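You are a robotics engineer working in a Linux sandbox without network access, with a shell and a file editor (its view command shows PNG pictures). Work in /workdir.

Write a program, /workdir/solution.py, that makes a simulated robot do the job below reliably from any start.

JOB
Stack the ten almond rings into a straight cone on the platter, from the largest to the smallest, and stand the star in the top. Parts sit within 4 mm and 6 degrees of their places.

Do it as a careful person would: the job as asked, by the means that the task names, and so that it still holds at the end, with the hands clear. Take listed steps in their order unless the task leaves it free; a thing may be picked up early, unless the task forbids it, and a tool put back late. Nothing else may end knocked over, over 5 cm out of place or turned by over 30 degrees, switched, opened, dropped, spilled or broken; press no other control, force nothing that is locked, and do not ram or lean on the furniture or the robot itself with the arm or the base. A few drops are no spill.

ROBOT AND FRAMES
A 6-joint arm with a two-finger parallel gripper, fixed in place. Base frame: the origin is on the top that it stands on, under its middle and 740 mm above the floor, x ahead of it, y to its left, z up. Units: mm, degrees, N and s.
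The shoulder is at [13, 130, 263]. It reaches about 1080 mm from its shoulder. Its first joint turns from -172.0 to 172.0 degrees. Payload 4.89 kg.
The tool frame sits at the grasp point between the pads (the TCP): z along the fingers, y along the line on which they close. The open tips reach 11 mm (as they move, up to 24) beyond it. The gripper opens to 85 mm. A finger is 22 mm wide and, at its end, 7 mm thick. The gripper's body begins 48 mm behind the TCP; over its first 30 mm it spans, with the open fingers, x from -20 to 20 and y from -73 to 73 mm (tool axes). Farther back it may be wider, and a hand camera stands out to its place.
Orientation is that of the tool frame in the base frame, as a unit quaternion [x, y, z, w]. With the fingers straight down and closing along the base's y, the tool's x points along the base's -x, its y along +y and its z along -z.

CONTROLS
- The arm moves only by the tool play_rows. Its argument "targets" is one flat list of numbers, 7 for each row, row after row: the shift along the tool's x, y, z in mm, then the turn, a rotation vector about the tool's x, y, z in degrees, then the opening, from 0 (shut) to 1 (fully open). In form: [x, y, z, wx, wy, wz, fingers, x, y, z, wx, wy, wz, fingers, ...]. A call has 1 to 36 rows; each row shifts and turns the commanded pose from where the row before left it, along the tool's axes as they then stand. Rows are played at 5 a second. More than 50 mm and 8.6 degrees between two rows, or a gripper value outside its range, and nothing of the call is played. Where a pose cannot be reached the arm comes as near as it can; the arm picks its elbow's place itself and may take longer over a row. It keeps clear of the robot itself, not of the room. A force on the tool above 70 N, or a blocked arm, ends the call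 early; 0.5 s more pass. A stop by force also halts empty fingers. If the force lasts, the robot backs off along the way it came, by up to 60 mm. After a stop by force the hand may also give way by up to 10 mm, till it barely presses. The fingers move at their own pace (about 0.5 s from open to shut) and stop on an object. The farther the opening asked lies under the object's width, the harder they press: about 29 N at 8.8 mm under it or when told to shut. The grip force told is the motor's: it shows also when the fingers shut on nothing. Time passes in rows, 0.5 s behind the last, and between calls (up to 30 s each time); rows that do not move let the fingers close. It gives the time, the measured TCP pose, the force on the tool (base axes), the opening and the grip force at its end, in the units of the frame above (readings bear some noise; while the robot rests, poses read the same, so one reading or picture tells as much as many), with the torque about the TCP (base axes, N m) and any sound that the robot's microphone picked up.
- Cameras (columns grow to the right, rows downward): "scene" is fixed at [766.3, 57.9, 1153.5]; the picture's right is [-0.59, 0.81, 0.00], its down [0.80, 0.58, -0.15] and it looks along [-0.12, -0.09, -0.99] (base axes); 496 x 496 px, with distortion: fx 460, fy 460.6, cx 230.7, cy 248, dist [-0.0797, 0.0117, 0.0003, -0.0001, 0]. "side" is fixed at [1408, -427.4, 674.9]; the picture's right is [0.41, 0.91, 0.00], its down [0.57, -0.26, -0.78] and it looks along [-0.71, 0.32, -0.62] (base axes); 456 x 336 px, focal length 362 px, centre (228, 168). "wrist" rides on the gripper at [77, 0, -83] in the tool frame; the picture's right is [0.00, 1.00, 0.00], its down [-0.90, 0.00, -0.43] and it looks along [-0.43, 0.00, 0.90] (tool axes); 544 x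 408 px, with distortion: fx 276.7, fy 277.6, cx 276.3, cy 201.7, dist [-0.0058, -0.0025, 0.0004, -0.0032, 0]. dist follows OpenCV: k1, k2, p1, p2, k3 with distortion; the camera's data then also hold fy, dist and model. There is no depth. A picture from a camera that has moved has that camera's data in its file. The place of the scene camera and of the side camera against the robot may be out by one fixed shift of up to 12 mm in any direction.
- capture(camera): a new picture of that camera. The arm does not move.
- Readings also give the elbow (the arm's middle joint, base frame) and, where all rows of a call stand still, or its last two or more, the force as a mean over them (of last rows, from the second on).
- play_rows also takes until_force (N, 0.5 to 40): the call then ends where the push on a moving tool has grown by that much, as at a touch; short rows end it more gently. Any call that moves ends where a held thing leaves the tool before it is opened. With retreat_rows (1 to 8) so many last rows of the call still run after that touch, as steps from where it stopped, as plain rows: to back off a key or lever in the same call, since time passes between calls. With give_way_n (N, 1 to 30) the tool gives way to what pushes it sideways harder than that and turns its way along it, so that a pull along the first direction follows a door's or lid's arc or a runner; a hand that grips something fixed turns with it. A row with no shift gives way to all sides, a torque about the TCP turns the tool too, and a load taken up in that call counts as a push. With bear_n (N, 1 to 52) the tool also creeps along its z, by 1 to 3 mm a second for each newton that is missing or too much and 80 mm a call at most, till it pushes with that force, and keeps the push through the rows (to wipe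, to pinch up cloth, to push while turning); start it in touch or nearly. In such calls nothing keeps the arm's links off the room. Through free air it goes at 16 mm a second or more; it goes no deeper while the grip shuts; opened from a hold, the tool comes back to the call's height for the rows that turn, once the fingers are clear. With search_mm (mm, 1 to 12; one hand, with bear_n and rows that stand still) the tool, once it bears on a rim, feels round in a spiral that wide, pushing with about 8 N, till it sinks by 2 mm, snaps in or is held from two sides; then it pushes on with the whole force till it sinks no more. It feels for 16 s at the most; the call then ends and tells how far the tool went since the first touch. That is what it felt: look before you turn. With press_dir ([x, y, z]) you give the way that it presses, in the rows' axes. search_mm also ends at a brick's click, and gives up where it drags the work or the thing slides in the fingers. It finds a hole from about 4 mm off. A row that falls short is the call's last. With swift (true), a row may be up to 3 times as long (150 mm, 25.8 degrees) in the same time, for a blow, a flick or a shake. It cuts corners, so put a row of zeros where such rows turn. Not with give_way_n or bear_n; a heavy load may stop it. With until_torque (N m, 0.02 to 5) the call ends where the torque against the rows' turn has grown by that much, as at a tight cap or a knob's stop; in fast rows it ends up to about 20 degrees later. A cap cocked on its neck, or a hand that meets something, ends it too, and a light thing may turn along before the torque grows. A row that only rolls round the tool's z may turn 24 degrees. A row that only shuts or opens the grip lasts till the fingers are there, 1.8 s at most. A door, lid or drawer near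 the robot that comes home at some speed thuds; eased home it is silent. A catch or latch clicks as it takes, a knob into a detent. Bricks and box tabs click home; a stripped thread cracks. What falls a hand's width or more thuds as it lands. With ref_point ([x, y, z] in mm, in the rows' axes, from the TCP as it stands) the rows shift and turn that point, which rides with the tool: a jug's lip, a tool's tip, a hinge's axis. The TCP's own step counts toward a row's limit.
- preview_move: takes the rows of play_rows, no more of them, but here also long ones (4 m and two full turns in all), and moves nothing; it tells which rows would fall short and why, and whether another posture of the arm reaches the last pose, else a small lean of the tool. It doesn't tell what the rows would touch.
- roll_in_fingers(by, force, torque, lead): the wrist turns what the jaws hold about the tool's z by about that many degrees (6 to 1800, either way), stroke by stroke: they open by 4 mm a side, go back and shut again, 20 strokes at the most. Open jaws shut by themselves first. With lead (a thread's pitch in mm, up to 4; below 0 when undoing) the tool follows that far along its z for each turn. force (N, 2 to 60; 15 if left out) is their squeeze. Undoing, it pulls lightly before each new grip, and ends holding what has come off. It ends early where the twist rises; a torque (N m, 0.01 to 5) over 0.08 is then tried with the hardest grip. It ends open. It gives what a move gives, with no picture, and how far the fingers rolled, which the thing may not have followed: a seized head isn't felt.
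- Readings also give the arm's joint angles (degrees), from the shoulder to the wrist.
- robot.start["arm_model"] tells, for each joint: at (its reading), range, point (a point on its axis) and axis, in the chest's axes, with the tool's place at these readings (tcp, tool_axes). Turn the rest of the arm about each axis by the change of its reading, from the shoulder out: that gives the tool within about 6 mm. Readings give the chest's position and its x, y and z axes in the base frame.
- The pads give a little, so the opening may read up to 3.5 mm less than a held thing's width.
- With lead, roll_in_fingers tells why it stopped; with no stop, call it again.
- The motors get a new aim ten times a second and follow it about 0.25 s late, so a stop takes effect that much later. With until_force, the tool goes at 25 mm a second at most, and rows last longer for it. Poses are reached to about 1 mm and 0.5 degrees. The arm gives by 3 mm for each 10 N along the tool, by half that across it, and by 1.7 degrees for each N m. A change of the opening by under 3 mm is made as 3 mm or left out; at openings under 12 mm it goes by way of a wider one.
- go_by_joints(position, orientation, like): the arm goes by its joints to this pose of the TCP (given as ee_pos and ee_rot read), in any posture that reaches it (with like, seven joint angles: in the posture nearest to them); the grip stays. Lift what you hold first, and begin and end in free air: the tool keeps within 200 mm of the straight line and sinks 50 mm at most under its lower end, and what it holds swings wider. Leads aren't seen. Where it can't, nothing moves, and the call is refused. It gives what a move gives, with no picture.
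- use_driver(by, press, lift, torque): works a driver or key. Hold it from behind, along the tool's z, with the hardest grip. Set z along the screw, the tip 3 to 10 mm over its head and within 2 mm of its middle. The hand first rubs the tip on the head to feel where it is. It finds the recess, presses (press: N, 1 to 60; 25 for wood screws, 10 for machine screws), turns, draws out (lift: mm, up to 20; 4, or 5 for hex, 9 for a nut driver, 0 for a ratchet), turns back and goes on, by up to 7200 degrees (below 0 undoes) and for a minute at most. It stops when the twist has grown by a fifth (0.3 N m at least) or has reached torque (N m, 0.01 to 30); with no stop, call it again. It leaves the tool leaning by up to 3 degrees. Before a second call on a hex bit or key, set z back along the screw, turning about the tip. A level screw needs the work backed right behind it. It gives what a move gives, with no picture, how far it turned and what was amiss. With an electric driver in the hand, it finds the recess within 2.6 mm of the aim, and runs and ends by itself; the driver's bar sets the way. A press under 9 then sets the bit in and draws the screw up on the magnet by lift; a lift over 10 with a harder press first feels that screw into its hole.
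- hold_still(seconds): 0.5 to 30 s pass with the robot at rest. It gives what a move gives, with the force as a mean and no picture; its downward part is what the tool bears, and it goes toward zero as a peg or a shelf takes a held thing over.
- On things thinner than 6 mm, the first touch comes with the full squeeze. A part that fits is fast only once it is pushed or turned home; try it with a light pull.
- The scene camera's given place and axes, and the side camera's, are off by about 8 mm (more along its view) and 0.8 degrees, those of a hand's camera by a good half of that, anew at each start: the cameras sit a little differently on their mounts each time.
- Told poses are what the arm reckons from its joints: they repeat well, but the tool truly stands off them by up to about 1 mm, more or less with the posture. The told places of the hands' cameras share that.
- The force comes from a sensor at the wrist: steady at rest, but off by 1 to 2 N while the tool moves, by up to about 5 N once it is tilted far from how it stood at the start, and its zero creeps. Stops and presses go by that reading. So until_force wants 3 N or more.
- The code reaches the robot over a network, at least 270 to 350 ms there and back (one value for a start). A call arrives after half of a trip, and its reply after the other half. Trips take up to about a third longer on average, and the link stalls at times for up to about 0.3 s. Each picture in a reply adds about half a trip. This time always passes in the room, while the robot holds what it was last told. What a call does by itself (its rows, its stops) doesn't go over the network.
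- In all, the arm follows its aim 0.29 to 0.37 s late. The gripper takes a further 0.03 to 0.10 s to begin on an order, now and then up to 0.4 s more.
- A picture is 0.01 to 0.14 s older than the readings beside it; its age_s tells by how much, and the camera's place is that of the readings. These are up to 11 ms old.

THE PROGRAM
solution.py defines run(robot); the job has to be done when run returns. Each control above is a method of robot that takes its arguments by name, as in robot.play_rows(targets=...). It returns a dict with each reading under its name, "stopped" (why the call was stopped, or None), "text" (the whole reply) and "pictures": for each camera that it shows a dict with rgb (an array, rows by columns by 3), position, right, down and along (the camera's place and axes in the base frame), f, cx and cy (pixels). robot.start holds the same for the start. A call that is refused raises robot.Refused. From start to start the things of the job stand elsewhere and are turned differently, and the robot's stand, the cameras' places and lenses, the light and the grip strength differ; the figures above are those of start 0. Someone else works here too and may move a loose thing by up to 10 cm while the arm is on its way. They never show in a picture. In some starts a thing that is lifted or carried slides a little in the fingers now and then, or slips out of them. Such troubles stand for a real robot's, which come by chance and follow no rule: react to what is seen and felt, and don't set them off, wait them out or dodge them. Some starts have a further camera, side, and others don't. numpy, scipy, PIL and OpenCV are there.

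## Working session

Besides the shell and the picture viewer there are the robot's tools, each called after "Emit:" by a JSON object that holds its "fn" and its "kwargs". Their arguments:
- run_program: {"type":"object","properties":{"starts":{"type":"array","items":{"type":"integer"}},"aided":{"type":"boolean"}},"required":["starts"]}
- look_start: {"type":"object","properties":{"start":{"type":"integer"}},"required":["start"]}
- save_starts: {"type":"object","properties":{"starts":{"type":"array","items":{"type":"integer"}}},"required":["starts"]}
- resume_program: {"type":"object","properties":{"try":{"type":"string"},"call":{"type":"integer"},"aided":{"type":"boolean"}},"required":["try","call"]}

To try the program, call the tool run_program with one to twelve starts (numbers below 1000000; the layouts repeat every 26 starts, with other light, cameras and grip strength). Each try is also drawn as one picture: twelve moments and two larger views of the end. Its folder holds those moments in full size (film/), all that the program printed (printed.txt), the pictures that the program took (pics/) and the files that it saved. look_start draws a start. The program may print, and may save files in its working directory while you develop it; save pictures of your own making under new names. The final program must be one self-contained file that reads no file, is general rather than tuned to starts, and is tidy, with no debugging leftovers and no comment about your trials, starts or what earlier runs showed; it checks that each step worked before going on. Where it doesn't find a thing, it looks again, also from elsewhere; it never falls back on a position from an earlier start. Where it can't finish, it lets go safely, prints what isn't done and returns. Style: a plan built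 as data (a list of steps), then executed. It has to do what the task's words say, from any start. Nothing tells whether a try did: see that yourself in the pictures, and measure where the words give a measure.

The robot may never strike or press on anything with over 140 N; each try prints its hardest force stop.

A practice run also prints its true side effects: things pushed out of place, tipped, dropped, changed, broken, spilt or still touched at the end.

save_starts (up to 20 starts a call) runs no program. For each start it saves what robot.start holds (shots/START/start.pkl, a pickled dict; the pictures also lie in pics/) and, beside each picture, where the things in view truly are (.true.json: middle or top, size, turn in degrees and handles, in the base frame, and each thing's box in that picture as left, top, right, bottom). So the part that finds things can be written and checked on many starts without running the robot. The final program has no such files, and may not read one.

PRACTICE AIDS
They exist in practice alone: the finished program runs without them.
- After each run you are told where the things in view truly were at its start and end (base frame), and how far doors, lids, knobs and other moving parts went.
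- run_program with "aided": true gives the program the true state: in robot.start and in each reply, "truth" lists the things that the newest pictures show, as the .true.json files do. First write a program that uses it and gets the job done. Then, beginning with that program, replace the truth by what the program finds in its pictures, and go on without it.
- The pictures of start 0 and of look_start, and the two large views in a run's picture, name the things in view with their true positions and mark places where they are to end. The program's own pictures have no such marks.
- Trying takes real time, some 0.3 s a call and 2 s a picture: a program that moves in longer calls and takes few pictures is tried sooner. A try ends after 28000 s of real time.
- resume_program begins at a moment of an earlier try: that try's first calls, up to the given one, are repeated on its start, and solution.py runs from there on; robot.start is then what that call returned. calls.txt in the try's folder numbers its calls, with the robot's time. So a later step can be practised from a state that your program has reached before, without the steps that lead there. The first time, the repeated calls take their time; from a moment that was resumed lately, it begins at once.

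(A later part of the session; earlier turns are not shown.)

View /workdir/w/m1.png

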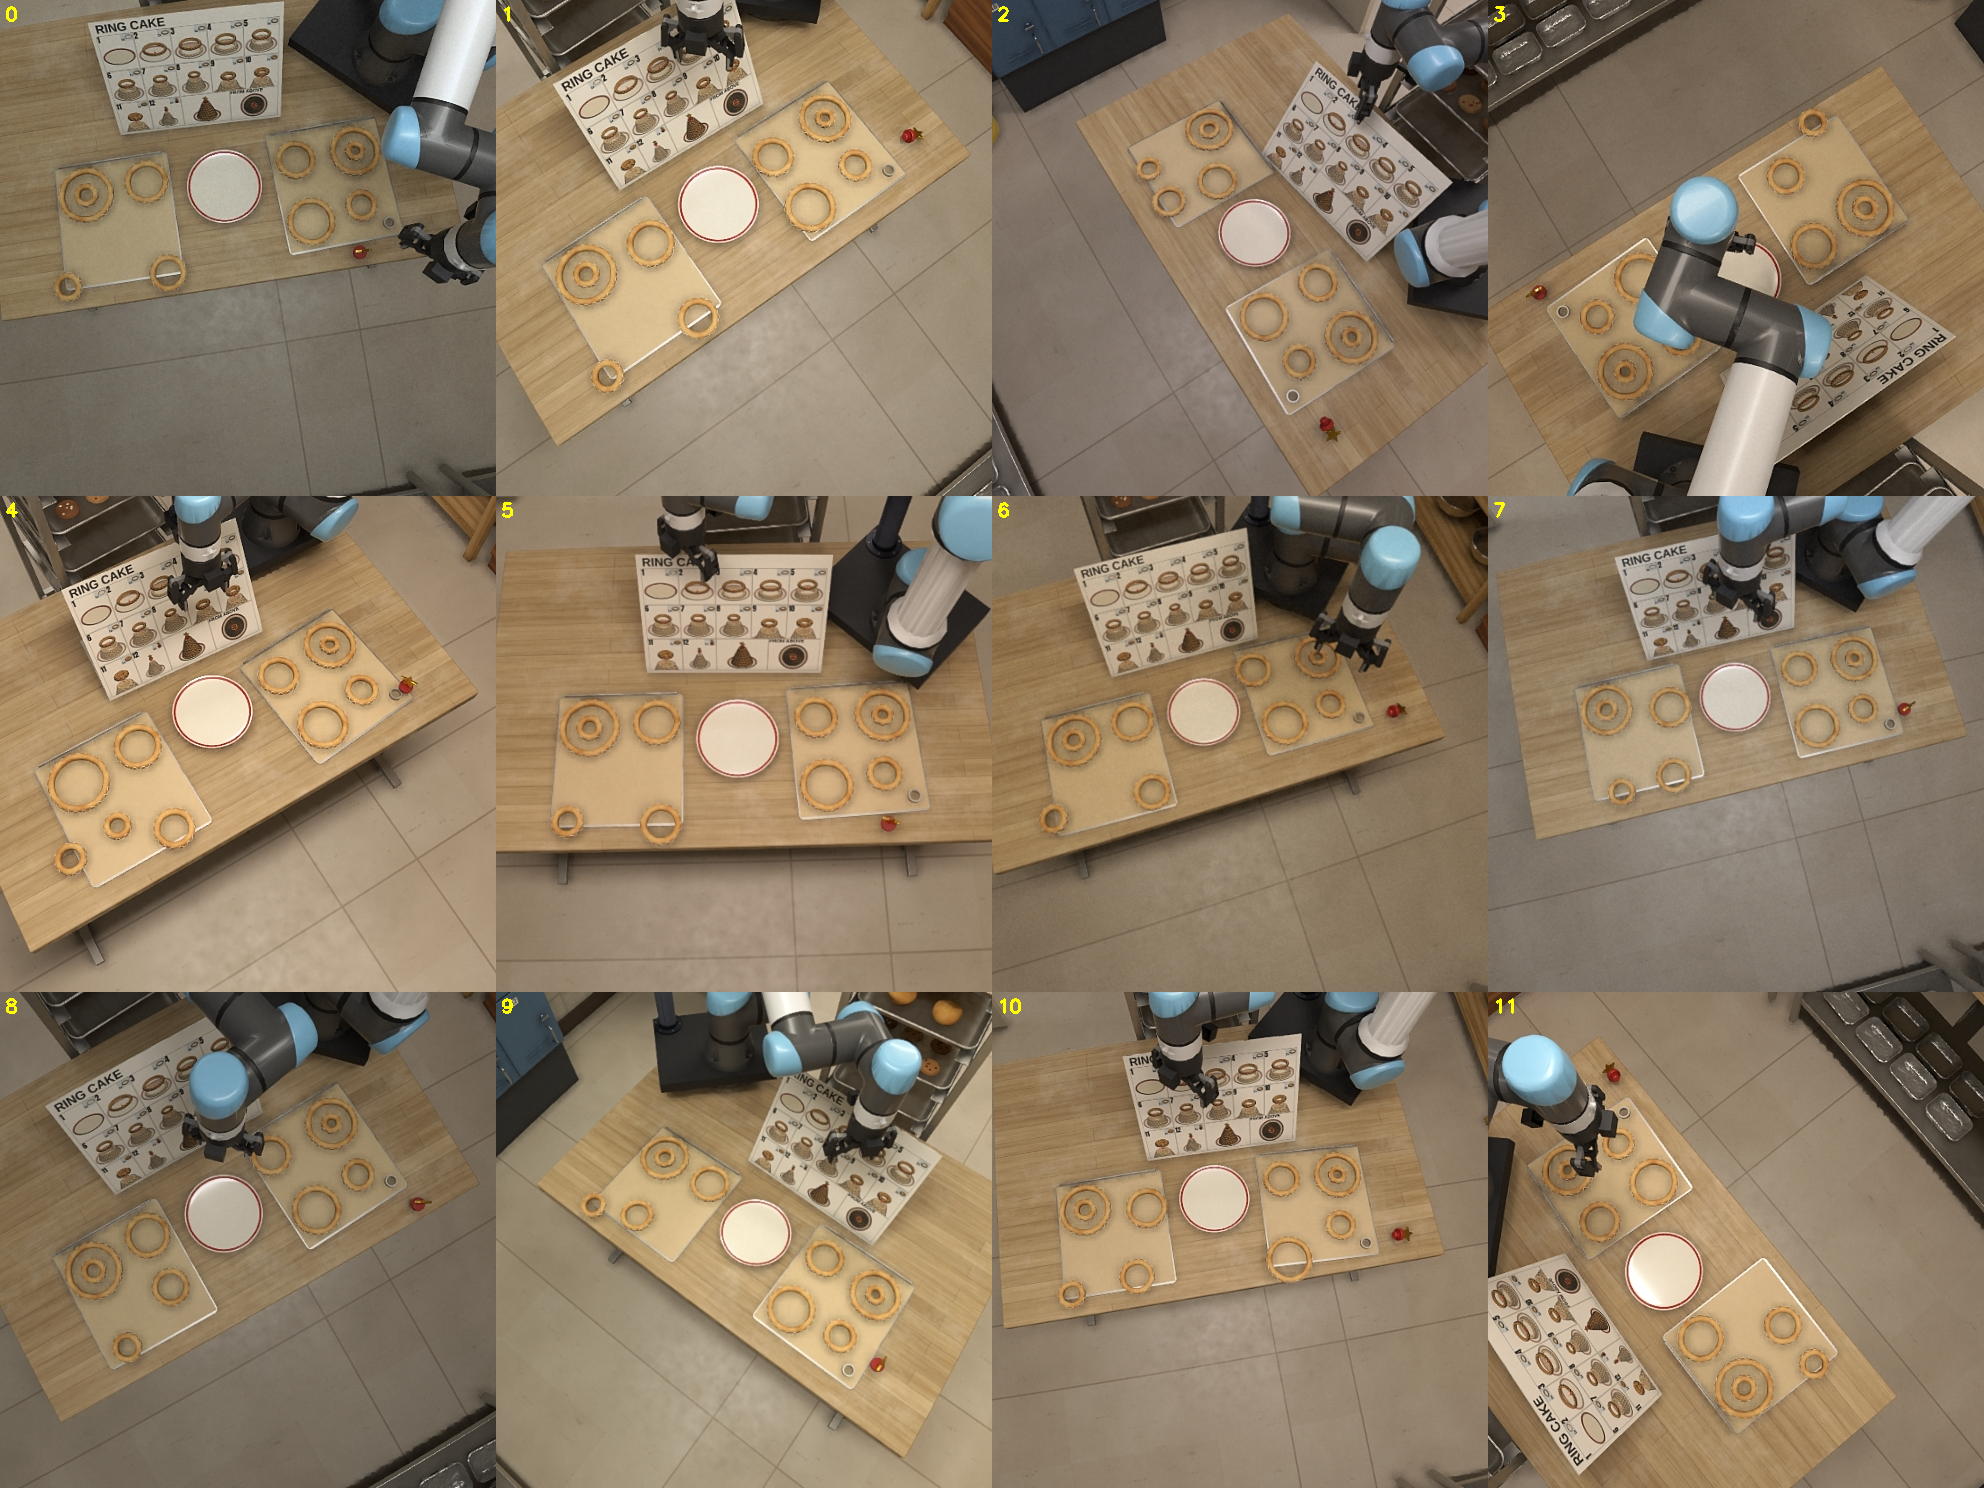

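```bash
cd /workdir; python3 - <<'E'
import json,glob,pickle,os
import numpy as np
for s in range(40):
    if not os.path.exists(f'/workdir/shots/{s}/start.pkl'): continue
    d=pickle.load(open(f'/workdir/shots/{s}/start.pkl','rb'))
    T={}
    for c in ['scene','side','wrist']:
        for x in json.load(open(f'/workdir/shots/{s}/pics/000_{c}.true.json'))['things']:
            if 'size' not in x:
                print('   nosize',x); continue
            T[(x['name'],tuple(x['centre']))]=x
    t=list(T.values())
    print(s,np.round(d['ee_pos']),np.round(d['pictures']['scene']['position']),np.round(d['pictures']['side']['position']))
    print('   ',' '.join(f"{x['name'][:3]}{x['size'][0]:.0f}({x['centre'][0]:.0f},{x['centre'][1]:.0f},{x['centre'][2]:.0f}{',t%d'%x['tilt'] if x['tilt'] else ''})" for x in t if x['name'][:3] in('red','alm','sta','lea')))
E
```

```text
0 [484. 296. 310.] [ 766.   58. 1154.] [1408. -427.  675.]
    red190(534,-135,7) alm62(760,-407,10) alm52(257,80,10) alm122(477,95,10) alm112(642,-303,10) alm102(369,-30,10) alm92(793,-117,10) alm82(366,174,10) alm72(970,-298,10,t5) sta42(470,237,33)
1 [471. -85. 313.] [1000.   48. 1102.] [374. 805. 731.]
    red190(647,-32,7) alm62(866,-301,10) alm52(377,189,10) alm122(615,184,10) alm112(768,-170,10) alm102(504,77,10) alm92(918,-28,10) alm82(490,278,10) alm72(1078,-201,10,t5) sta42(383,413,13,t107) lea420(438,-187,133)
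2 [ 361. -262.  271.] [ 527.  407. 1052.] [1240.   70.  781.]
    red190(544,2,7) alm62(733,-289,10) alm52(258,223,10) alm122(479,217,10) alm112(674,-128,10) alm102(360,103,10) alm92(789,-40,10) alm82(376,306,10) alm72(872,-127,10) sta42(281,447,13,t107) lea420(345,-186,133)
3 [564.  65. 321.] [ 474.   30. 1120.] [ 258. 1096.  925.]
    red190(526,-8,7) alm62(760,-265,10) alm52(257,209,10) alm122(477,227,10) alm112(642,-161,10) alm102(370,101,10) alm92(795,-61,10) alm82(365,304,10) alm72(943,-99,9,t5) sta42(390,453,33) lea420(384,-222,133)
4 [ 295. -323.  308.] [1000. -667. 1402.] [ 1040. -1072.   690.]
    red190(402,-374,7) alm142(400,-725,10) alm52(391,-29,10) alm122(564,-167,10) alm112(390,-568,10) alm102(400,-186,10) alm92(605,-589,10) alm82(535,-34,10) alm72(550,-818,9,t5) alm62(536,-695,10) sta42(587,58,37) lea420(164,-356,133)
   nosize {'name': 'sweet bun', 'centre': [36.0, -612.0, 286.0], 'corners': [[-1.0, -624.0, 290.0], [45.0, -647.0, 293.0], [76.0, -607.0, 294.0], [25.0, -576.0, 286.0]], 'top_z': 307.0}
   nosize {'name': 'sweet bun', 'centre': [36.0, -612.0, 286.0], 'corners': [[-1.0, -624.0, 290.0], [45.0, -647.0, 293.0], [76.0, -607.0, 294.0], [25.0, -576.0, 286.0]], 'top_z': 307.0, 'box': [385, 0, 410, 14]}
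   nosize {'name': 'sweet bun', 'centre': [36.0, -612.0, 286.0], 'corners': [[-1.0, -624.0, 290.0], [45.0, -647.0, 293.0], [76.0, -607.0, 294.0], [25.0, -576.0, 286.0]], 'top_z': 307.0}
5 [ 383. -355.  316.] [ 896.  236. 1406.] [508. 650. 831.]
    red190(506,-103,7) alm62(725,-371,10) alm52(227,104,10) alm122(447,120,10) alm112(607,-267,10) alm102(340,-6,10) alm92(769,-87,10) alm82(336,198,10) alm72(909,-242,10) sta42(422,278,33) lea420(318,-292,133)
6 [390. 224. 322.] [ 902.  210. 1078.] [1166. -322.  830.]
    red190(506,-32,7) alm62(732,-290,10) alm52(212,168,10) alm122(433,169,10) alm112(617,-183,10) alm102(333,27,10) alm92(753,-42,10) alm82(327,255,10) alm72(925,-221,10,t6) sta42(259,421,13,t107)
7 [422. -87. 329.] [ 780.   98. 1104.] [1323.  -45.  754.]
    red190(506,-32,7) alm62(716,-310,10) alm52(238,192,10) alm122(458,196,10) alm112(621,-166,10) alm102(344,77,10) alm92(770,-59,10) alm82(351,280,10) alm72(877,-152,10) sta42(296,376,33) lea420(325,-212,133)
8 [ 482. -120.  273.] [ 706.  -36. 1122.] [1426. -127. 1196.]
    red190(576,-103,7) alm62(795,-371,10) alm52(287,95,10) alm122(507,113,10) alm112(677,-267,10) alm102(406,-29,10) alm92(782,-178,10) alm82(395,190,10) alm72(950,-240,10) sta42(428,349,33) lea420(386,-293,133)
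9 [558. 199. 263.] [1014. -149. 1076.] [1677.  -16. 1565.]
    red190(605,-11,7) alm62(336,-230,10) alm52(819,263,10) alm122(822,42,10) alm112(440,-112,10) alm102(703,157,10) alm92(506,-322,10) alm82(907,149,10) alm72(458,-441,10,t5) sta42(989,221,33) lea420(468,220,133)
10 [ 493. -152.  324.] [ 849.  208. 1111.] [1285. -216.  829.]
    red190(571,-32,7) alm62(800,-301,10) alm52(315,205,10) alm122(592,226,10) alm112(698,-166,10) alm102(417,85,10) alm92(861,-73,10) alm82(433,288,10) alm72(998,-184,10) sta42(356,441,13,t107) lea420(373,-165,133)
11 [435.  73. 331.] [ 664. -162. 1123.] [ 517. 1098.  813.]
    red190(541,-138,7) alm62(763,-397,10) alm52(269,88,10) alm122(490,78,10) alm112(648,-291,10) alm102(368,-34,10) alm92(842,-239,10) alm82(388,169,10) alm72(926,-324,10) sta42(344,358,13,t107)
12 [ 432. -352.  263.] [ 950. -341. 1070.] [1505.   49.  696.]
    red190(599,-3,7) alm62(336,-230,10) alm52(845,266,10) alm122(834,45,10) alm112(440,-112,10) alm102(723,167,10) alm92(548,-193,10) alm82(925,146,10) alm72(412,-431,10,t5) sta42(1105,190,19,t83)
13 [508. 240. 338.] [ 878.  152. 1122.] [1416. -146.  746.]
    red190(549,-62,7) alm62(760,-336,10) alm52(263,177,10) alm122(483,158,10) alm112(642,-232,10) alm102(355,25,10) alm92(824,-78,10) alm82(386,253,10) alm72(915,-267,10) sta42(393,336,37)
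14 [ 496. -126.  237.] [ 716.   82. 1110.] [262. 653. 835.]
    red190(506,-32,7) alm142(725,-301,10) alm52(235,189,10) alm122(456,194,10) alm112(607,-197,10) alm102(343,74,10) alm92(715,-97,10) alm82(349,278,10) alm72(874,-140,10) alm62(851,-252,10) sta42(346,426,33) lea420(325,-208,133)
15 [500. 250. 327.] [ 910.   75. 1086.] [1844. -309. 1338.]
    red190(540,-121,7) alm62(795,-371,10) alm52(290,127,10) alm122(510,131,10) alm112(677,-267,10) alm102(396,12,10) alm92(788,-161,10) alm82(403,215,10) alm72(952,-222,10) sta42(438,338,33)
16 [542. 216. 328.] [ 862.  230. 1067.] [1388.  -37.  756.]
    red190(561,-123,7) alm62(760,-407,10) alm52(268,98,10) alm122(488,87,10) alm112(642,-303,10) alm102(366,-25,10) alm92(810,-144,10) alm82(387,178,10) alm72(957,-281,10) sta42(334,277,33)
17 [428.  57. 309.] [ 813.  118. 1145.] [1555.  -92.  688.]
    red190(647,-32,7) alm62(872,-294,10) alm52(379,212,10) alm122(599,191,10) alm112(785,-153,10) alm102(472,85,10) alm92(936,-78,10) alm82(502,287,10) alm72(1070,-208,10) sta42(514,402,37) lea420(416,-174,133)
18 [416. 232. 239.] [ 706.  196. 1155.] [1241. -324.  851.]
    red190(498,-27,7) alm62(727,-298,10) alm52(226,193,10) alm122(485,227,10) alm112(613,-190,10) alm102(336,81,10) alm92(912,-237,10,t5) alm82(337,284,10) alm72(847,-127,10) sta42(333,367,37)
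19 [419. 241. 270.] [ 925.  237. 1077.] [1460. -131.  705.]
    red190(597,-85,7) alm62(795,-371,10) alm52(298,133,10) alm122(518,137,10) alm112(699,-240,10) alm102(404,18,10) alm92(835,-151,10) alm82(411,222,10) alm72(943,-291,10) sta42(337,277,37)
20 [425. 238. 263.] [ 937.  173. 1451.] [1550. -232. 1054.]
    red190(490,-42,7) alm62(725,-301,10) alm52(234,197,10) alm122(455,208,10) alm112(607,-197,10) alm102(345,85,10) alm92(767,-81,10) alm82(345,289,10) alm72(917,-239,9,t5) sta42(278,354,37)
21 [ 416. -350.  330.] [ 790.   86. 1137.] [1254. -184.  857.]
    red190(576,-32,7) alm62(795,-297,10) alm52(306,189,10) alm122(527,194,10) alm112(677,-193,10) alm102(431,50,10) alm92(883,-55,10) alm82(419,278,10) alm72(996,-176,10) sta42(328,431,13,t107) lea420(431,-219,133)
22 [625.  96. 308.] [ 436.  272. 1467.] [1314. -277.  710.]
    red190(468,-48,7) alm62(688,-337,10) alm52(201,173,10) alm122(421,180,10) alm112(579,-225,10) alm102(309,59,10) alm92(709,-116,10) alm82(313,263,10) alm72(894,-226,10) sta42(311,345,37)
   nosize {'name': 'sweet bun', 'centre': [107.0, -542.0, 286.0], 'corners': [[70.0, -553.0, 290.0], [116.0, -577.0, 293.0], [147.0, -536.0, 294.0], [96.0, -505.0, 286.0]], 'top_z': 307.0, 'box': [386, -23, 408, -17]}
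   nosize {'name': 'sweet bun', 'centre': [107.0, -542.0, 286.0], 'corners': [[70.0, -553.0, 290.0], [116.0, -577.0, 293.0], [147.0, -536.0, 294.0], [96.0, -505.0, 286.0]], 'top_z': 307.0}
   nosize {'name': 'sweet bun', 'centre': [107.0, -542.0, 286.0], 'corners': [[70.0, -553.0, 290.0], [116.0, -577.0, 293.0], [147.0, -536.0, 294.0], [96.0, -505.0, 286.0]], 'top_z': 307.0}
23 [ 367. -428.  273.] [ 658.  306. 1065.] [1207.  -91.  895.]
    red190(556,-35,7) alm62(795,-301,10) alm52(272,183,10) alm122(493,183,10) alm112(677,-197,10) alm102(377,66,10) alm92(833,-50,10) alm82(388,269,10) alm72(960,-245,10) sta42(388,352,37) lea420(372,-210,133)
24 [559. 206. 249.] [ 861.  333. 1076.] [1489. -240. 1174.]
    red190(679,-1,7) alm62(866,-301,10) alm52(361,202,10) alm122(580,177,10) alm112(748,-197,10) alm102(451,74,10) alm92(887,-83,10) alm82(485,274,10) alm72(986,-180,10) sta42(560,352,33)
25 [507. 250. 314.] [ 762.  166. 1107.] [1411. -174.  640.]
    red190(528,-65,7) alm62(760,-336,10) alm52(247,140,10) alm122(467,160,10) alm112(642,-232,10) alm102(362,33,10) alm92(726,-124,10) alm82(354,236,10) alm72(937,-173,10,t6) sta42(347,319,37)
26 [ 605. -160.  242.] [ 684.   88. 1157.] [1372. -510.  659.]
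    red190(534,-135,7) alm62(760,-407,10) alm52(257,80,10) alm122(477,95,10) alm112(642,-303,10) alm102(369,-30,10) alm92(793,-117,10) alm82(366,174,10) alm72(970,-298,10,t5) sta42(470,237,33) lea420(368,-348,133)
   nosize {'name': 'sweet bun', 'centre': [72.0, -506.0, 286.0], 'corners': [[35.0, -518.0, 290.0], [80.0, -541.0, 293.0], [111.0, -500.0, 294.0], [60.0, -470.0, 286.0]], 'top_z': 307.0}
   nosize {'name': 'sweet bun', 'centre': [72.0, -506.0, 286.0], 'corners': [[35.0, -518.0, 290.0], [80.0, -541.0, 293.0], [111.0, -500.0, 294.0], [60.0, -470.0, 286.0]], 'top_z': 307.0, 'box': [399, 32, 422, 50]}
   nosize {'name': 'sweet bun', 'centre': [72.0, -506.0, 286.0], 'corners': [[35.0, -518.0, 290.0], [80.0, -541.0, 293.0], [111.0, -500.0, 294.0], [60.0, -470.0, 286.0]], 'top_z': 307.0}
28 [ 389. -242.  327.] [ 756.  210. 1081.] [342. 699. 857.]
    red190(544,2,7) alm62(733,-290,10) alm52(258,223,10) alm122(479,217,10) alm112(673,-129,10) alm102(360,103,10) alm92(788,-41,10) alm82(376,306,10) alm72(871,-128,10) sta42(281,447,13,t107) lea420(350,-187,133)
29 [ 593. -134.  305.] [ 591.  423. 1070.] [1111. -162.  945.]
    red190(526,-8,7) alm62(760,-265,10) alm52(257,209,10) alm122(477,227,10) alm112(642,-161,10) alm102(370,101,10) alm92(795,-61,10) alm82(365,304,10) alm72(943,-99,9,t5) sta42(390,453,33) lea420(384,-222,133)
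30 [474. -50. 251.] [ 762. -550. 1124.] [ 1110. -1307.   968.]
    red190(402,-374,7) alm142(400,-725,10) alm52(391,-29,10) alm122(564,-167,10) alm112(390,-568,10) alm102(400,-186,10) alm92(605,-589,10) alm82(535,-34,10) alm72(550,-817,9,t5) alm62(536,-695,10) sta42(587,58,37)
31 [593. -47. 260.] [ 635.  194. 1131.] [564. 794. 734.]
    red190(506,-103,7) alm62(725,-371,10) alm52(227,104,10) alm122(447,120,10) alm112(607,-267,10) alm102(340,-6,10) alm92(769,-87,10) alm82(336,198,10) alm72(909,-242,10) sta42(422,278,33) lea420(318,-292,133)
   nosize {'name': 'sweet bun', 'centre': [36.0, -542.0, 286.0], 'corners': [[-1.0, -553.0, 290.0], [45.0, -577.0, 293.0], [76.0, -536.0, 294.0], [25.0, -505.0, 286.0]], 'top_z': 307.0}
   nosize {'name': 'sweet bun', 'centre': [36.0, -542.0, 286.0], 'corners': [[-1.0, -553.0, 290.0], [45.0, -577.0, 293.0], [76.0, -536.0, 294.0], [25.0, -505.0, 286.0]], 'top_z': 307.0, 'box': [402, 26, 426, 42]}
   nosize {'name': 'sweet bun', 'centre': [36.0, -542.0, 286.0], 'corners': [[-1.0, -553.0, 290.0], [45.0, -577.0, 293.0], [76.0, -536.0, 294.0], [25.0, -505.0, 286.0]], 'top_z': 307.0}
32 [ 425. -480.  304.] [ 794.   85. 1124.] [247. 814. 690.]
    red190(506,-32,7) alm62(732,-290,10) alm52(212,168,10) alm122(433,169,10) alm112(617,-183,10) alm102(333,27,10) alm92(753,-42,10) alm82(327,255,10) alm72(925,-221,10,t6) sta42(259,421,13,t107) lea420(315,-223,133)
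33 [ 550. -237.  343.] [ 683.  260. 1102.] [ 310. 1382. 1226.]
    red190(506,-32,7) alm62(716,-310,10) alm52(238,192,10) alm122(458,196,10) alm112(621,-166,10) alm102(344,77,10) alm92(770,-59,10) alm82(351,280,10) alm72(877,-152,10) sta42(296,376,33) lea420(325,-212,133)
34 [449. 258. 282.] [ 738.  240. 1080.] [1613. -589.  803.]
    red190(576,-103,7) alm62(795,-371,10) alm52(287,95,10) alm122(507,113,10) alm112(677,-267,10) alm102(406,-29,10) alm92(782,-178,10) alm82(395,190,10) alm72(950,-240,10) sta42(428,349,33)
35 [589.  20. 308.] [1051. -400. 1403.] [1309. -109.  913.]
    red190(605,-11,7) alm62(336,-230,10) alm52(819,263,10) alm122(822,42,10) alm112(440,-112,10) alm102(703,157,10) alm92(506,-322,10) alm82(907,149,10) alm72(458,-441,10,t5) sta42(989,221,33) lea420(468,220,133)
36 [453. 283. 326.] [ 929.  242. 1086.] [540. 811. 809.]
    red190(571,-32,7) alm62(800,-301,10) alm52(315,205,10) alm122(592,226,10) alm112(698,-166,10) alm102(417,85,10) alm92(861,-73,10) alm82(433,288,10) alm72(998,-184,10) sta42(356,441,13,t107)
37 [511. 261. 291.] [ 835.  -29. 1102.] [1400. -278. 1172.]
    red190(541,-138,7) alm62(763,-397,10) alm52(269,88,10) alm122(490,78,10) alm112(648,-291,10) alm102(368,-34,10) alm92(842,-239,10) alm82(388,169,10) alm72(926,-324,10) sta42(344,358,13,t107)
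39 [614.  54. 341.] [ 868.  295. 1463.] [1354. -343.  730.]
    red190(549,-62,7) alm62(760,-336,10) alm52(263,177,10) alm122(483,158,10) alm112(642,-232,10) alm102(355,25,10) alm92(824,-78,10) alm82(386,253,10) alm72(915,-267,10) sta42(393,336,37)
```

View /workdir/w/m2.png

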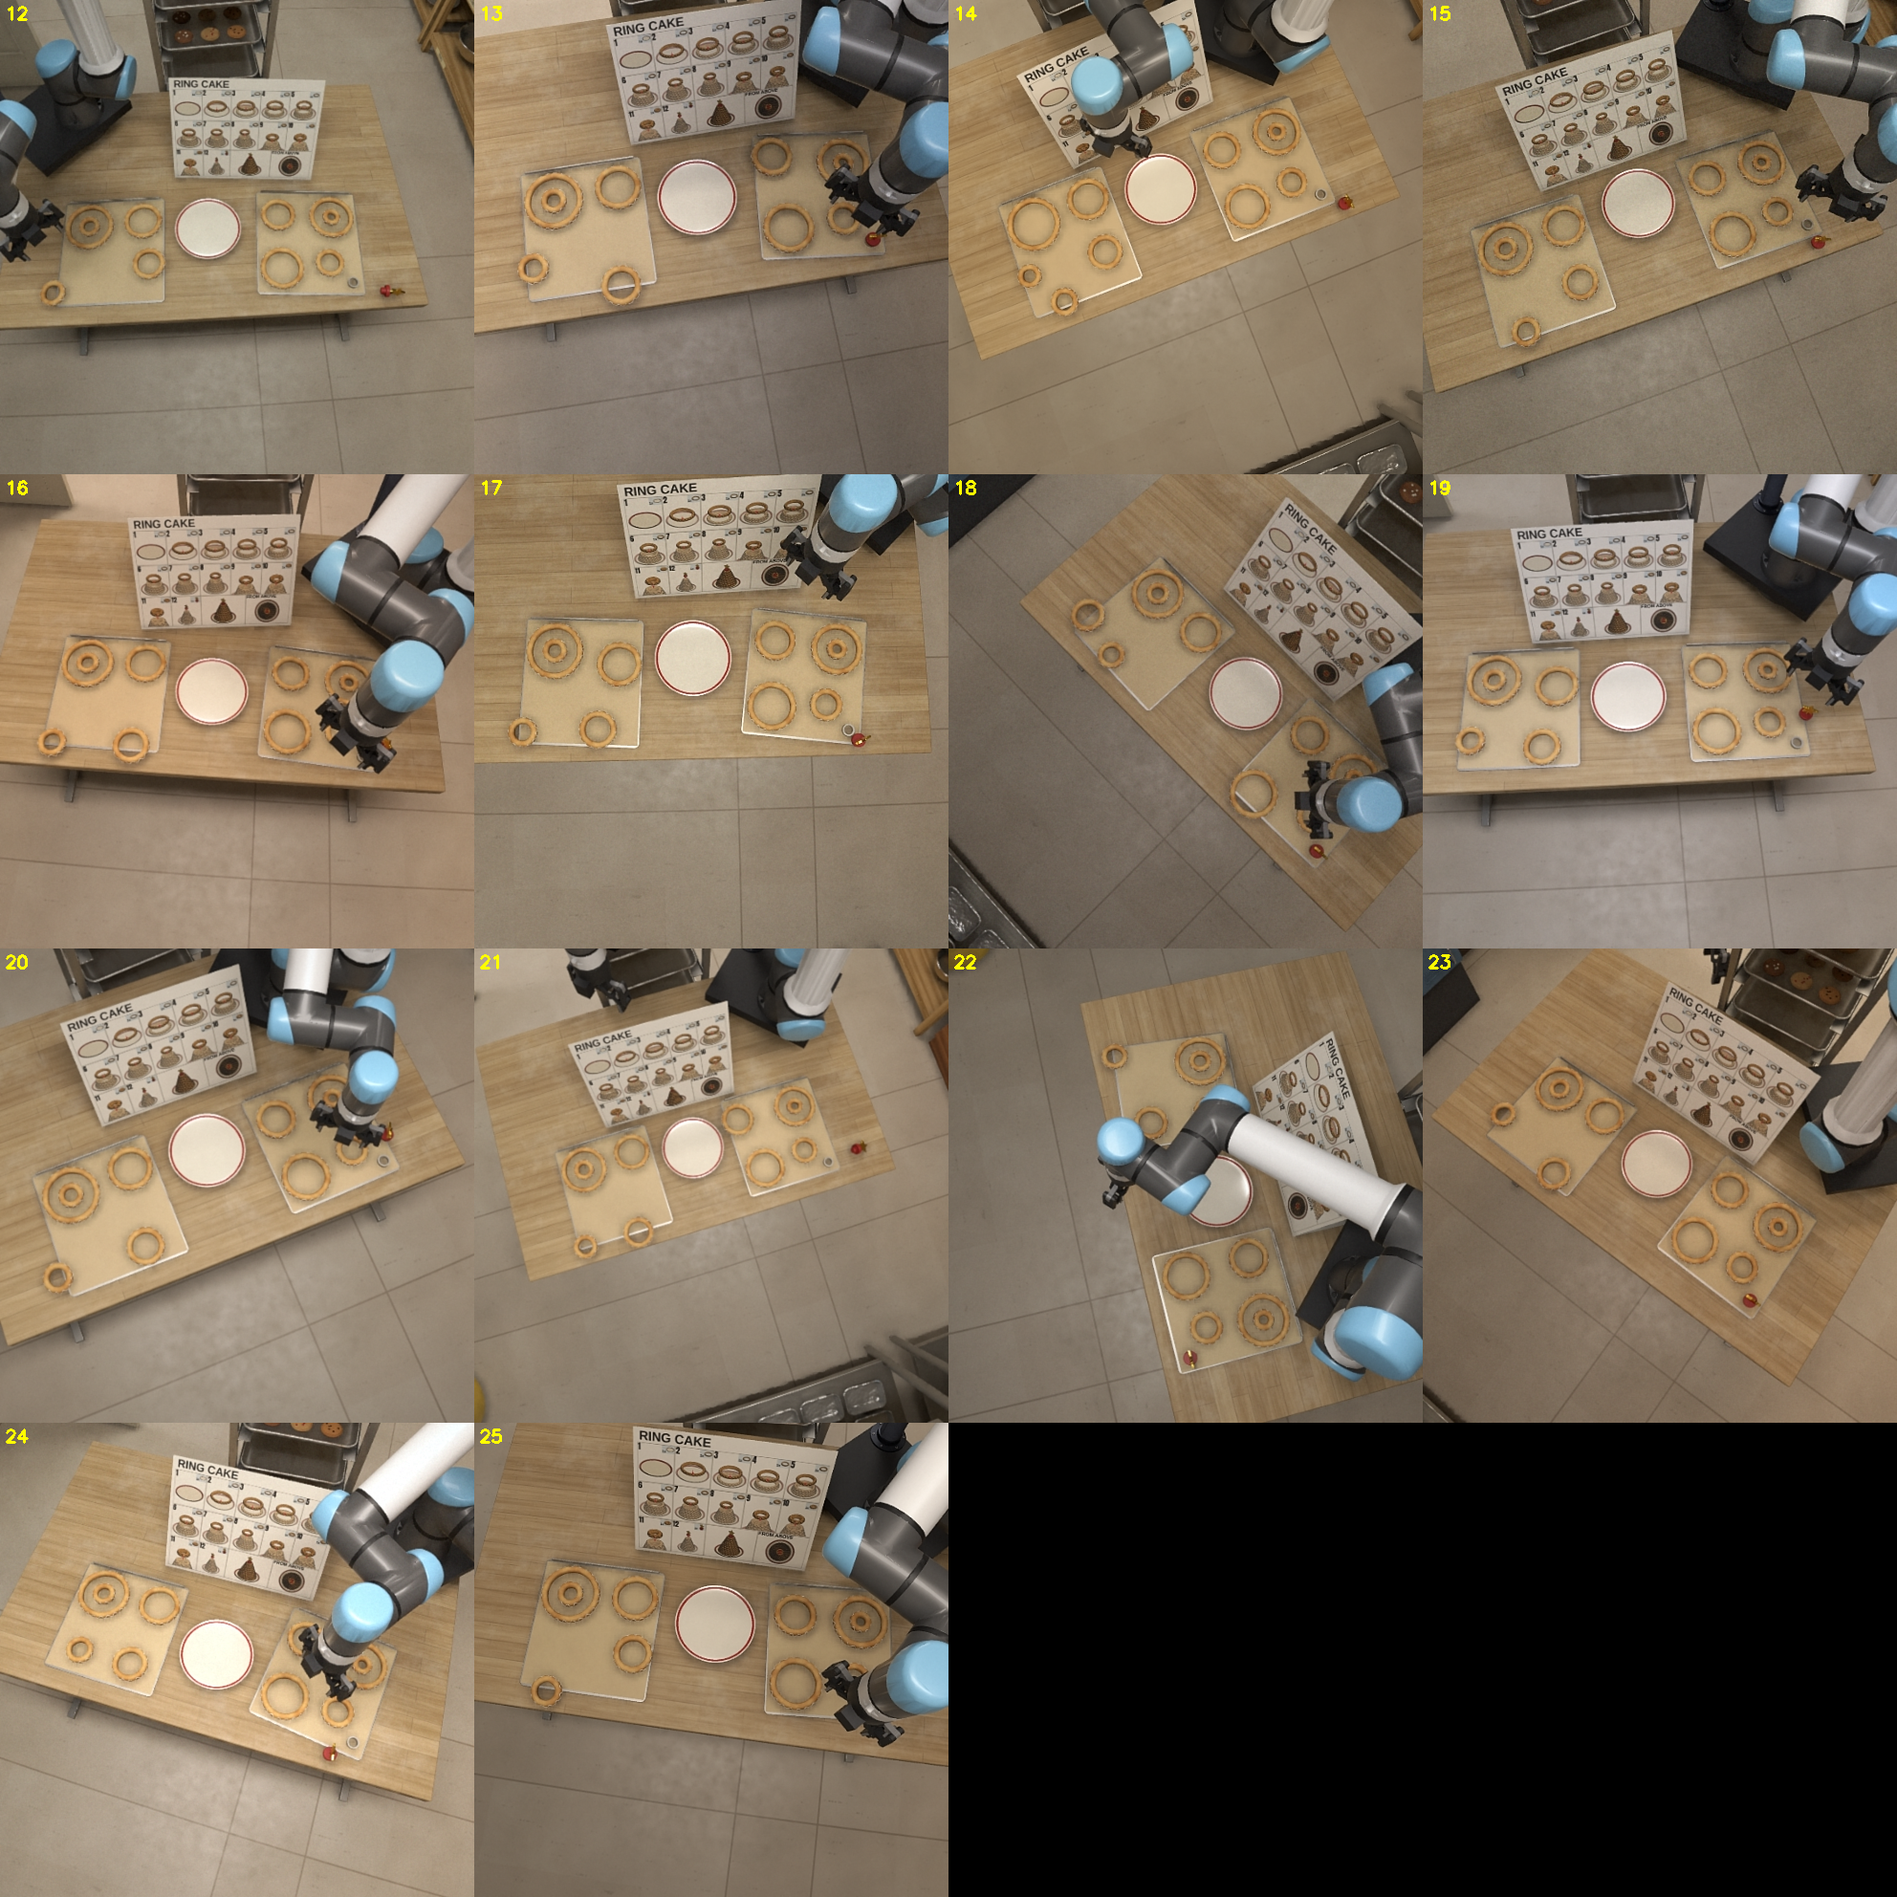

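```bash
cd /workdir; cat > w/base.py <<'E'
import numpy as np, cv2, math, time, json, pickle
from scipy.spatial.transform import Rotation as Rot

def down(yaw):
    """fingers down; yaw 0: camera on the -x side, looking to +x"""
    return Rot.from_euler('z', yaw, degrees=True).as_matrix() @ np.diag([-1., 1., -1.])

class Arm:
    def __init__(s, robot):
        s.r = robot; s.last = robot.start; s.grip = min(1.0, robot.start['opening']/85.)
    @property
    def p(s): return np.array(s.last['ee_pos'], float)
    @property
    def R(s): return Rot.from_quat(s.last['ee_rot']).as_matrix()
    def rows(s, way, step=45., turn=8.):
        p, R, g = s.p, s.R, s.grip
        out = []
        for (p1, R1, g1) in way:
            p1 = p if p1 is None else np.array(p1, float); R1 = R if R1 is None else R1; g1 = g if g1 is None else g1
            w = Rot.from_matrix(R.T @ R1).as_rotvec(degrees=True)
            n = max(1, int(np.ceil(np.linalg.norm(p1-p)/step)), int(np.ceil(np.linalg.norm(w)/turn)))
            d = (p1-p)/n; dR = Rot.from_rotvec(w/n, degrees=True).as_matrix()
            for i in range(n):
                out.append([*(R.T @ d), *(w/n), g1]); R = R @ dR
            p, g = p1, g1
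        return out, g
    def go(s, *way, step=45., turn=8., **kw):
        rows, g = s.rows(way, step, turn)
        for i in range(0, len(rows), 36):
            s.last = s.r.play_rows(targets=[float(v) for r in rows[i:i+36] for v in r], **kw)
            s.grip = rows[i:i+36][-1][6]
            if s.last['stopped']: break
        return s.last
E
cat > w/ex1.py <<'E'
def run(robot):
    A = Arm(robot)
    T = robot.start['truth']
    print(type(T), str(T)[:600])
    things = T if isinstance(T, list) else T['things']
    def get(n, size=None):
        return [t for t in things if t['name'].startswith(n) and (size is None or t['size'][0]==size)][0]
    def show(tag):
        r = A.last
        print(tag, r['text'].replace('\n',' | '), list(r['pictures']))
    def look(target, yaw, dist, pitch=0):
        R = down(yaw) @ Rot.from_euler('y', pitch, degrees=True).as_matrix()
        cam = np.array(target) - dist*(R @ np.array([-.43,0,.9]))
        p = cam - R @ np.array([77,0,-83.])
        A.go((p, R, None)); show('look %s %s'%(target,p))
        A.last = robot.capture(camera='wrist'); show('cap')
    star = np.array(get('star')['centre'])
    A.go(([A.p[0],A.p[1],350],None,None)); show('up')
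    A.go(([star[0],star[1],350],None,None)); show('over')
    look(star, 0, 170)
    look(star, 60, 170)
    look(star, -60, 170)
    look(star, 0, 170, 25)
    look(star, 0, 170, -25)
    look(star, 45, 170, -25)
    r = np.array(get('alm',52)['centre'])
    look(r, 0, 220)
    look(r, 0, 220, 25)
    pl = np.array(get('red')['centre'])
    A.go(([A.p[0],A.p[1],350],down(0),None)); show('up')
    look(pl, 0, 300)
    A.go(([A.p[0],A.p[1],350],down(0),None)); show('up')
    A.go(([pl[0]+30,pl[1]+30,300],down(-130),0.3)); show('card')
    A.last = robot.capture(camera='wrist')
    A.go(([pl[0]-30,pl[1]-30,250],None,0.0)); show('card')
    A.last = robot.capture(camera='wrist')
E
cat w/base.py w/ex1.py > solution.py
```

```text
(no output)
```

Emit:
{"fn": "run_program", "kwargs": {"starts": [0,2], "aided": true}}

```text
start 0: the program crashed; ended at 5 s after 4 calls; force stops 0; side effects: none; picture: runs/003_start0/film.png
truly, at the start (base frame, mm): red rimmed platter middle [534.0, -135.0, 7.0], turned 142.0 degrees; almond ring middle [760.0, -407.0, 10.0], turned 135.0 degrees; almond ring middle [257.0, 80.0, 10.0], turned 174.0 degrees; almond ring middle [477.0, 95.0, 10.0], turned -149.0 degrees; almond ring middle [642.0, -303.0, 10.0], turned -114.0 degrees; almond ring middle [369.0, -30.0, 10.0], turned -75.0 degrees; almond ring middle [793.0, -117.0, 10.0], turned 167.0 degrees; almond ring middle [366.0, 174.0, 10.0], turned -1.0 degrees; almond ring middle [970.0, -298.0, 10.0], turned 92.0 degrees; almond ring middle [760.0, -407.0, 10.0], turned 71.0 degrees; almond ring middle [257.0, 80.0, 10.0], turned 110.0 degrees; star topper middle [470.0, 237.0, 33.0], turned 132.0 degrees; lined cookie sheet middle [361.0, 86.0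, 7.0], turned 137.0 degrees
truly, at the end (base frame, mm): red rimmed platter middle [534.0, -135.0, 7.0], turned 142.0 degrees; almond ring middle [760.0, -407.0, 10.0], turned 135.0 degrees; almond ring middle [257.0, 80.0, 10.0], turned 174.0 degrees; almond ring middle [477.0, 95.0, 10.0], turned -149.0 degrees; almond ring middle [642.0, -303.0, 10.0], turned -114.0 degrees; almond ring middle [369.0, -30.0, 10.0], turned -75.0 degrees; almond ring middle [793.0, -117.0, 10.0], turned 167.0 degrees; almond ring middle [366.0, 174.0, 10.0], turned -1.0 degrees; almond ring middle [970.0, -298.0, 10.0], turned 92.0 degrees; almond ring middle [760.0, -407.0, 10.0], turned 71.0 degrees; almond ring middle [257.0, 80.0, 10.0], turned 110.0 degrees; star topper middle [470.0, 237.0, 33.0], turned 132.0 degrees; lined cookie sheet middle [361.0, 86.0, 7.0], turned 137.0 degrees
35.0, 'tilt': 0, 'foot_top_z': [4.0, 17.0]}, {'name': 'almond ring', 'centre': [257.0, 80.0, 10.0], 'size': [132.0, 132.0, 13.0], 'yaw': 174.0, 'tilt': 0, 'foot_top_z': [4.0, 17.0]}, {'name': 'almond ring', 'centre': [477.0, 95.0, 10.0], 'size': [122.0, 122.0, 13.0], 'yaw': -149.0, 'tilt': 0, 'foot_top_z': [4.0, 17.0]}, {'name': 'almond ring', 'centre': [6
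up t: 1.0 | ee_pos: [482.8, 296.1, 349.8] | ee_rot: [0.0, 1.0, 0.0, 0.001] | force: [0.0, 0.3, -0.8] | moment: [-0.06, -0.01, -0.04] | opening: 85.2 | grasp_force: 0.0 | joint angles: [20.0, 2.5, 0.0, 101.7, 104.2, 90.0, 19.9] | elbow: [75.0, 12.9, 688.3] | joints allow a turn about the tool's z of: [150.0, -190.0] | chest position: [-0.1, 0.1, 263.0] | chest axes: [[1.0, 0.0, 0.0], [0.0, 1.0, 0.0], [0.0, 0.0, 1.0]] []
over t: 2.4 | ee_pos: [470.4, 236.5, 349.9] | ee_rot: [0.0, 1.0, 0.002, 0.0] | force: [0.5, 0.4, -0.1] | moment: [-0.07, 0.08, -0.02] | opening: 85.2 | grasp_force: 0.1 | joint angles: [13.4, -3.5, 0.0, 107.6, 104.1, 89.8, 13.4] | elbow: [33.1, 1.1, 687.0] | joints allow a turn about the tool's z of: [160.0, -180.0] | chest position: [-0.1, 0.1, 263.0] | chest axes: [[1.0, 0.0, 0.0], [0.0, 1.0, 0.0], [0.0, 0.0, 1.0]] []
look [470. 237.  33.] [473.9 237.  103. ] t: 4.6 | ee_pos: [474.4, 236.2, 103.2] | ee_rot: [0.0, 1.0, 0.0, -0.001] | force: [-0.3, 0.6, 0.3] | moment: [-0.1, -0.04, 0.0] | opening: 85.2 | grasp_force: 0.1 | joint angles: [13.4, 18.3, 0.0, 126.7, 144.9, 90.0, 13.4] | elbow: [188.0, 38.0, 666.9] | joints allow a turn about the tool's z of: [160.0, -180.0] | chest position: [-0.1, 0.1, 263.0] | chest axes: [[1.0, 0.0, 0.0], [0.0, 1.0, 0.0], [0.0, 0.0, 1.0]] []
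cap taken ['wrist']
Traceback (most recent call last):
  File "solution.py", line 54, in run
    look(star, 60, 170)
    ~~~~^^^^^^^^^^^^^^^
  File "solution.py", line 48, in look
    A.go((p, R, None)); show('look %s %s'%(target,p))
    ~~~~^^^^^^^^^^^^^^
  File "solution.py", line 28, in go
    rows, g = s.rows(way, step, turn)
              ~~~~~~^^^^^^^^^^^^^^^^^
  File "solution.py", line 16, in rows
    p, R, g = s.p, s.R, s.grip
              ^^^
  File "solution.py", line 12, in p
    def p(s): return np.array(s.last['ee_pos'], float)
                              ~~~~~~^^^^^^^^^^
KeyError: 'ee_pos'

start 2: the program crashed; ended at 9 s after 4 calls; force stops 0; side effects: none; picture: runs/003_start2/film.png
truly, at the start (base frame, mm): red rimmed platter middle [544.0, 2.0, 7.0], turned 135.0 degrees; almond ring middle [733.0, -289.0, 10.0], turned 134.0 degrees; almond ring middle [258.0, 223.0, 10.0], turned 169.0 degrees; almond ring middle [479.0, 217.0, 10.0], turned -154.0 degrees; almond ring middle [674.0, -128.0, 10.0], turned -69.0 degrees; almond ring middle [360.0, 103.0, 10.0], turned -80.0 degrees; almond ring middle [789.0, -40.0, 10.0], turned 38.0 degrees; almond ring middle [376.0, 306.0, 10.0], turned -6.0 degrees; almond ring middle [872.0, -127.0, 10.0], turned 33.0 degrees; almond ring middle [733.0, -289.0, 10.0], turned 70.0 degrees; almond ring middle [258.0, 223.0, 10.0], turned 105.0 degrees; star topper middle [281.0, 447.0, 13.0], turned -137.0 degrees; leaflet middle [345.0, -186.0, 133.0], turned 142.0 degrees; chocolate cookie middle [96.0, -512.0, 119.0], turned 129.0 degrees; cherry cookie middle [28.0, -452.0, 119.0], turned 147.0 degrees; chip cookie middle [-40.0, -393.0, 119.0], turned 142.0 degrees
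truly, at the end (base frame, mm): red rimmed platter middle [544.0, 2.0, 7.0], turned 135.0 degrees; almond ring middle [733.0, -289.0, 10.0], turned 134.0 degrees; almond ring middle [258.0, 223.0, 10.0], turned 169.0 degrees; almond ring middle [479.0, 217.0, 10.0], turned -154.0 degrees; almond ring middle [674.0, -128.0, 10.0], turned -69.0 degrees; almond ring middle [360.0, 103.0, 10.0], turned -80.0 degrees; almond ring middle [789.0, -40.0, 10.0], turned 38.0 degrees; almond ring middle [376.0, 306.0, 10.0], turned -6.0 degrees; almond ring middle [872.0, -127.0, 10.0], turned 33.0 degrees; almond ring middle [733.0, -289.0, 10.0], turned 70.0 degrees; almond ring middle [258.0, 223.0, 10.0], turned 105.0 degrees; star topper middle [281.0, 447.0, 13.0], turned -137.0 degrees; lined cookie sheet middle [362.0, 220.0, 7.0], turned 132.0 degrees
: 0, 'foot_top_z': [4.0, 17.0]}, {'name': 'almond ring', 'centre': [258.0, 223.0, 10.0], 'size': [132.0, 132.0, 13.0], 'yaw': 169.0, 'tilt': 0, 'foot_top_z': [4.0, 17.0]}, {'name': 'almond ring', 'centre': [479.0, 217.0, 10.0], 'size': [122.0, 122.0, 13.0], 'yaw': -154.0, 'tilt': 0, 'foot_top_z': [4.0, 17.0]}, {'name': 'almond ring', 'centre': [67
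up t: 1.2 | ee_pos: [360.8, -261.9, 350.1] | ee_rot: [0.0, 1.0, 0.001, -0.001] | force: [-0.7, 0.0, -0.4] | moment: [-0.01, -0.1, -0.01] | opening: 85.1 | grasp_force: 0.0 | joint angles: [-60.6, -14.6, 0.0, 116.7, 102.0, 90.0, -60.7] | elbow: [14.0, 97.0, 674.1] | joints allow a turn about the tool's z of: [230.0, -110.0] | chest position: [-0.1, 0.1, 262.8] | chest axes: [[1.0, 0.0, 0.0], [0.0, 1.0, 0.0], [0.0, 0.0, 1.0]] []
over t: 6.2 | ee_pos: [280.9, 446.5, 351.1] | ee_rot: [0.0, 1.0, 0.001, -0.001] | force: [0.6, -0.3, 0.4] | moment: [0.02, 0.07, 0.0] | opening: 85.1 | grasp_force: 0.1 | joint angles: [48.0, -0.1, 0.0, 104.1, 104.0, 89.8, 48.0] | elbow: [55.1, 4.0, 688.1] | joints allow a turn about the tool's z of: [120.0, -220.0] | chest position: [-0.1, 0.1, 262.8] | chest axes: [[1.0, 0.0, 0.0], [0.0, 1.0, 0.0], [0.0, 0.0, 1.0]] []
look [281. 447.  13.] [284.9 447.   83. ] t: 8.4 | ee_pos: [284.8, 446.8, 82.6] | ee_rot: [0.0, 1.0, 0.0, -0.002] | force: [0.2, -0.9, -0.2] | moment: [0.13, 0.03, 0.01] | opening: 85.1 | grasp_force: 0.1 | joint angles: [47.7, 23.3, 0.0, 123.6, 146.8, 89.9, 47.6] | elbow: [167.8, 128.9, 653.0] | joints allow a turn about the tool's z of: [120.0, -220.0] | chest position: [-0.1, 0.1, 262.8] | chest axes: [[1.0, 0.0, 0.0], [0.0, 1.0, 0.0], [0.0, 0.0, 1.0]] []
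cap taken ['wrist']
Traceback (most recent call last):
  File "solution.py", line 54, in run
    look(star, 60, 170)
    ~~~~^^^^^^^^^^^^^^^
  File "solution.py", line 48, in look
    A.go((p, R, None)); show('look %s %s'%(target,p))
    ~~~~^^^^^^^^^^^^^^
  File "solution.py", line 28, in go
    rows, g = s.rows(way, step, turn)
              ~~~~~~^^^^^^^^^^^^^^^^^
  File "solution.py", line 16, in rows
    p, R, g = s.p, s.R, s.grip
              ^^^
  File "solution.py", line 12, in p
    def p(s): return np.array(s.last['ee_pos'], float)
                              ~~~~~~^^^^^^^^^^
KeyError: 'ee_pos'
```

```bash
cd /workdir; sed -i "s/A.last = robot.capture(camera='wrist'); show('cap')/robot.capture(camera='wrist')/; s/A.last = robot.capture/robot.capture/; s/print(type(T), str(T)\[:600\])//" w/ex1.py; sed -i "s/print(tag, r\['text'\].*/print(tag, r['t'], r['ee_pos'], r['ee_rot'], r['opening'], r['joint angles'], r['stopped'])/" w/ex1.py; cat w/base.py w/ex1.py > solution.py; ls -R runs/003_start0; cat runs/003_start0/calls.txt
```

```text
runs/003_start0:
calls.txt
film
film.png
pics
printed.txt
solution.py

runs/003_start0/film:
00_0s.png
01_0s.png
02_0s.png
03_0s.png
04_0s.png
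05_0s.png
06_5s.png
07_5s.png
08_5s.png
09_5s.png
10_5s.png
11_5s.png

runs/003_start0/pics:
000_scene.json
000_scene.png
000_side.json
000_side.png
000_wrist.json
000_wrist.png
004_wrist.json
004_wrist.png
1 1.0 s play_rows
2 2.4 s play_rows
3 4.6 s play_rows
4 4.9 s capture
```

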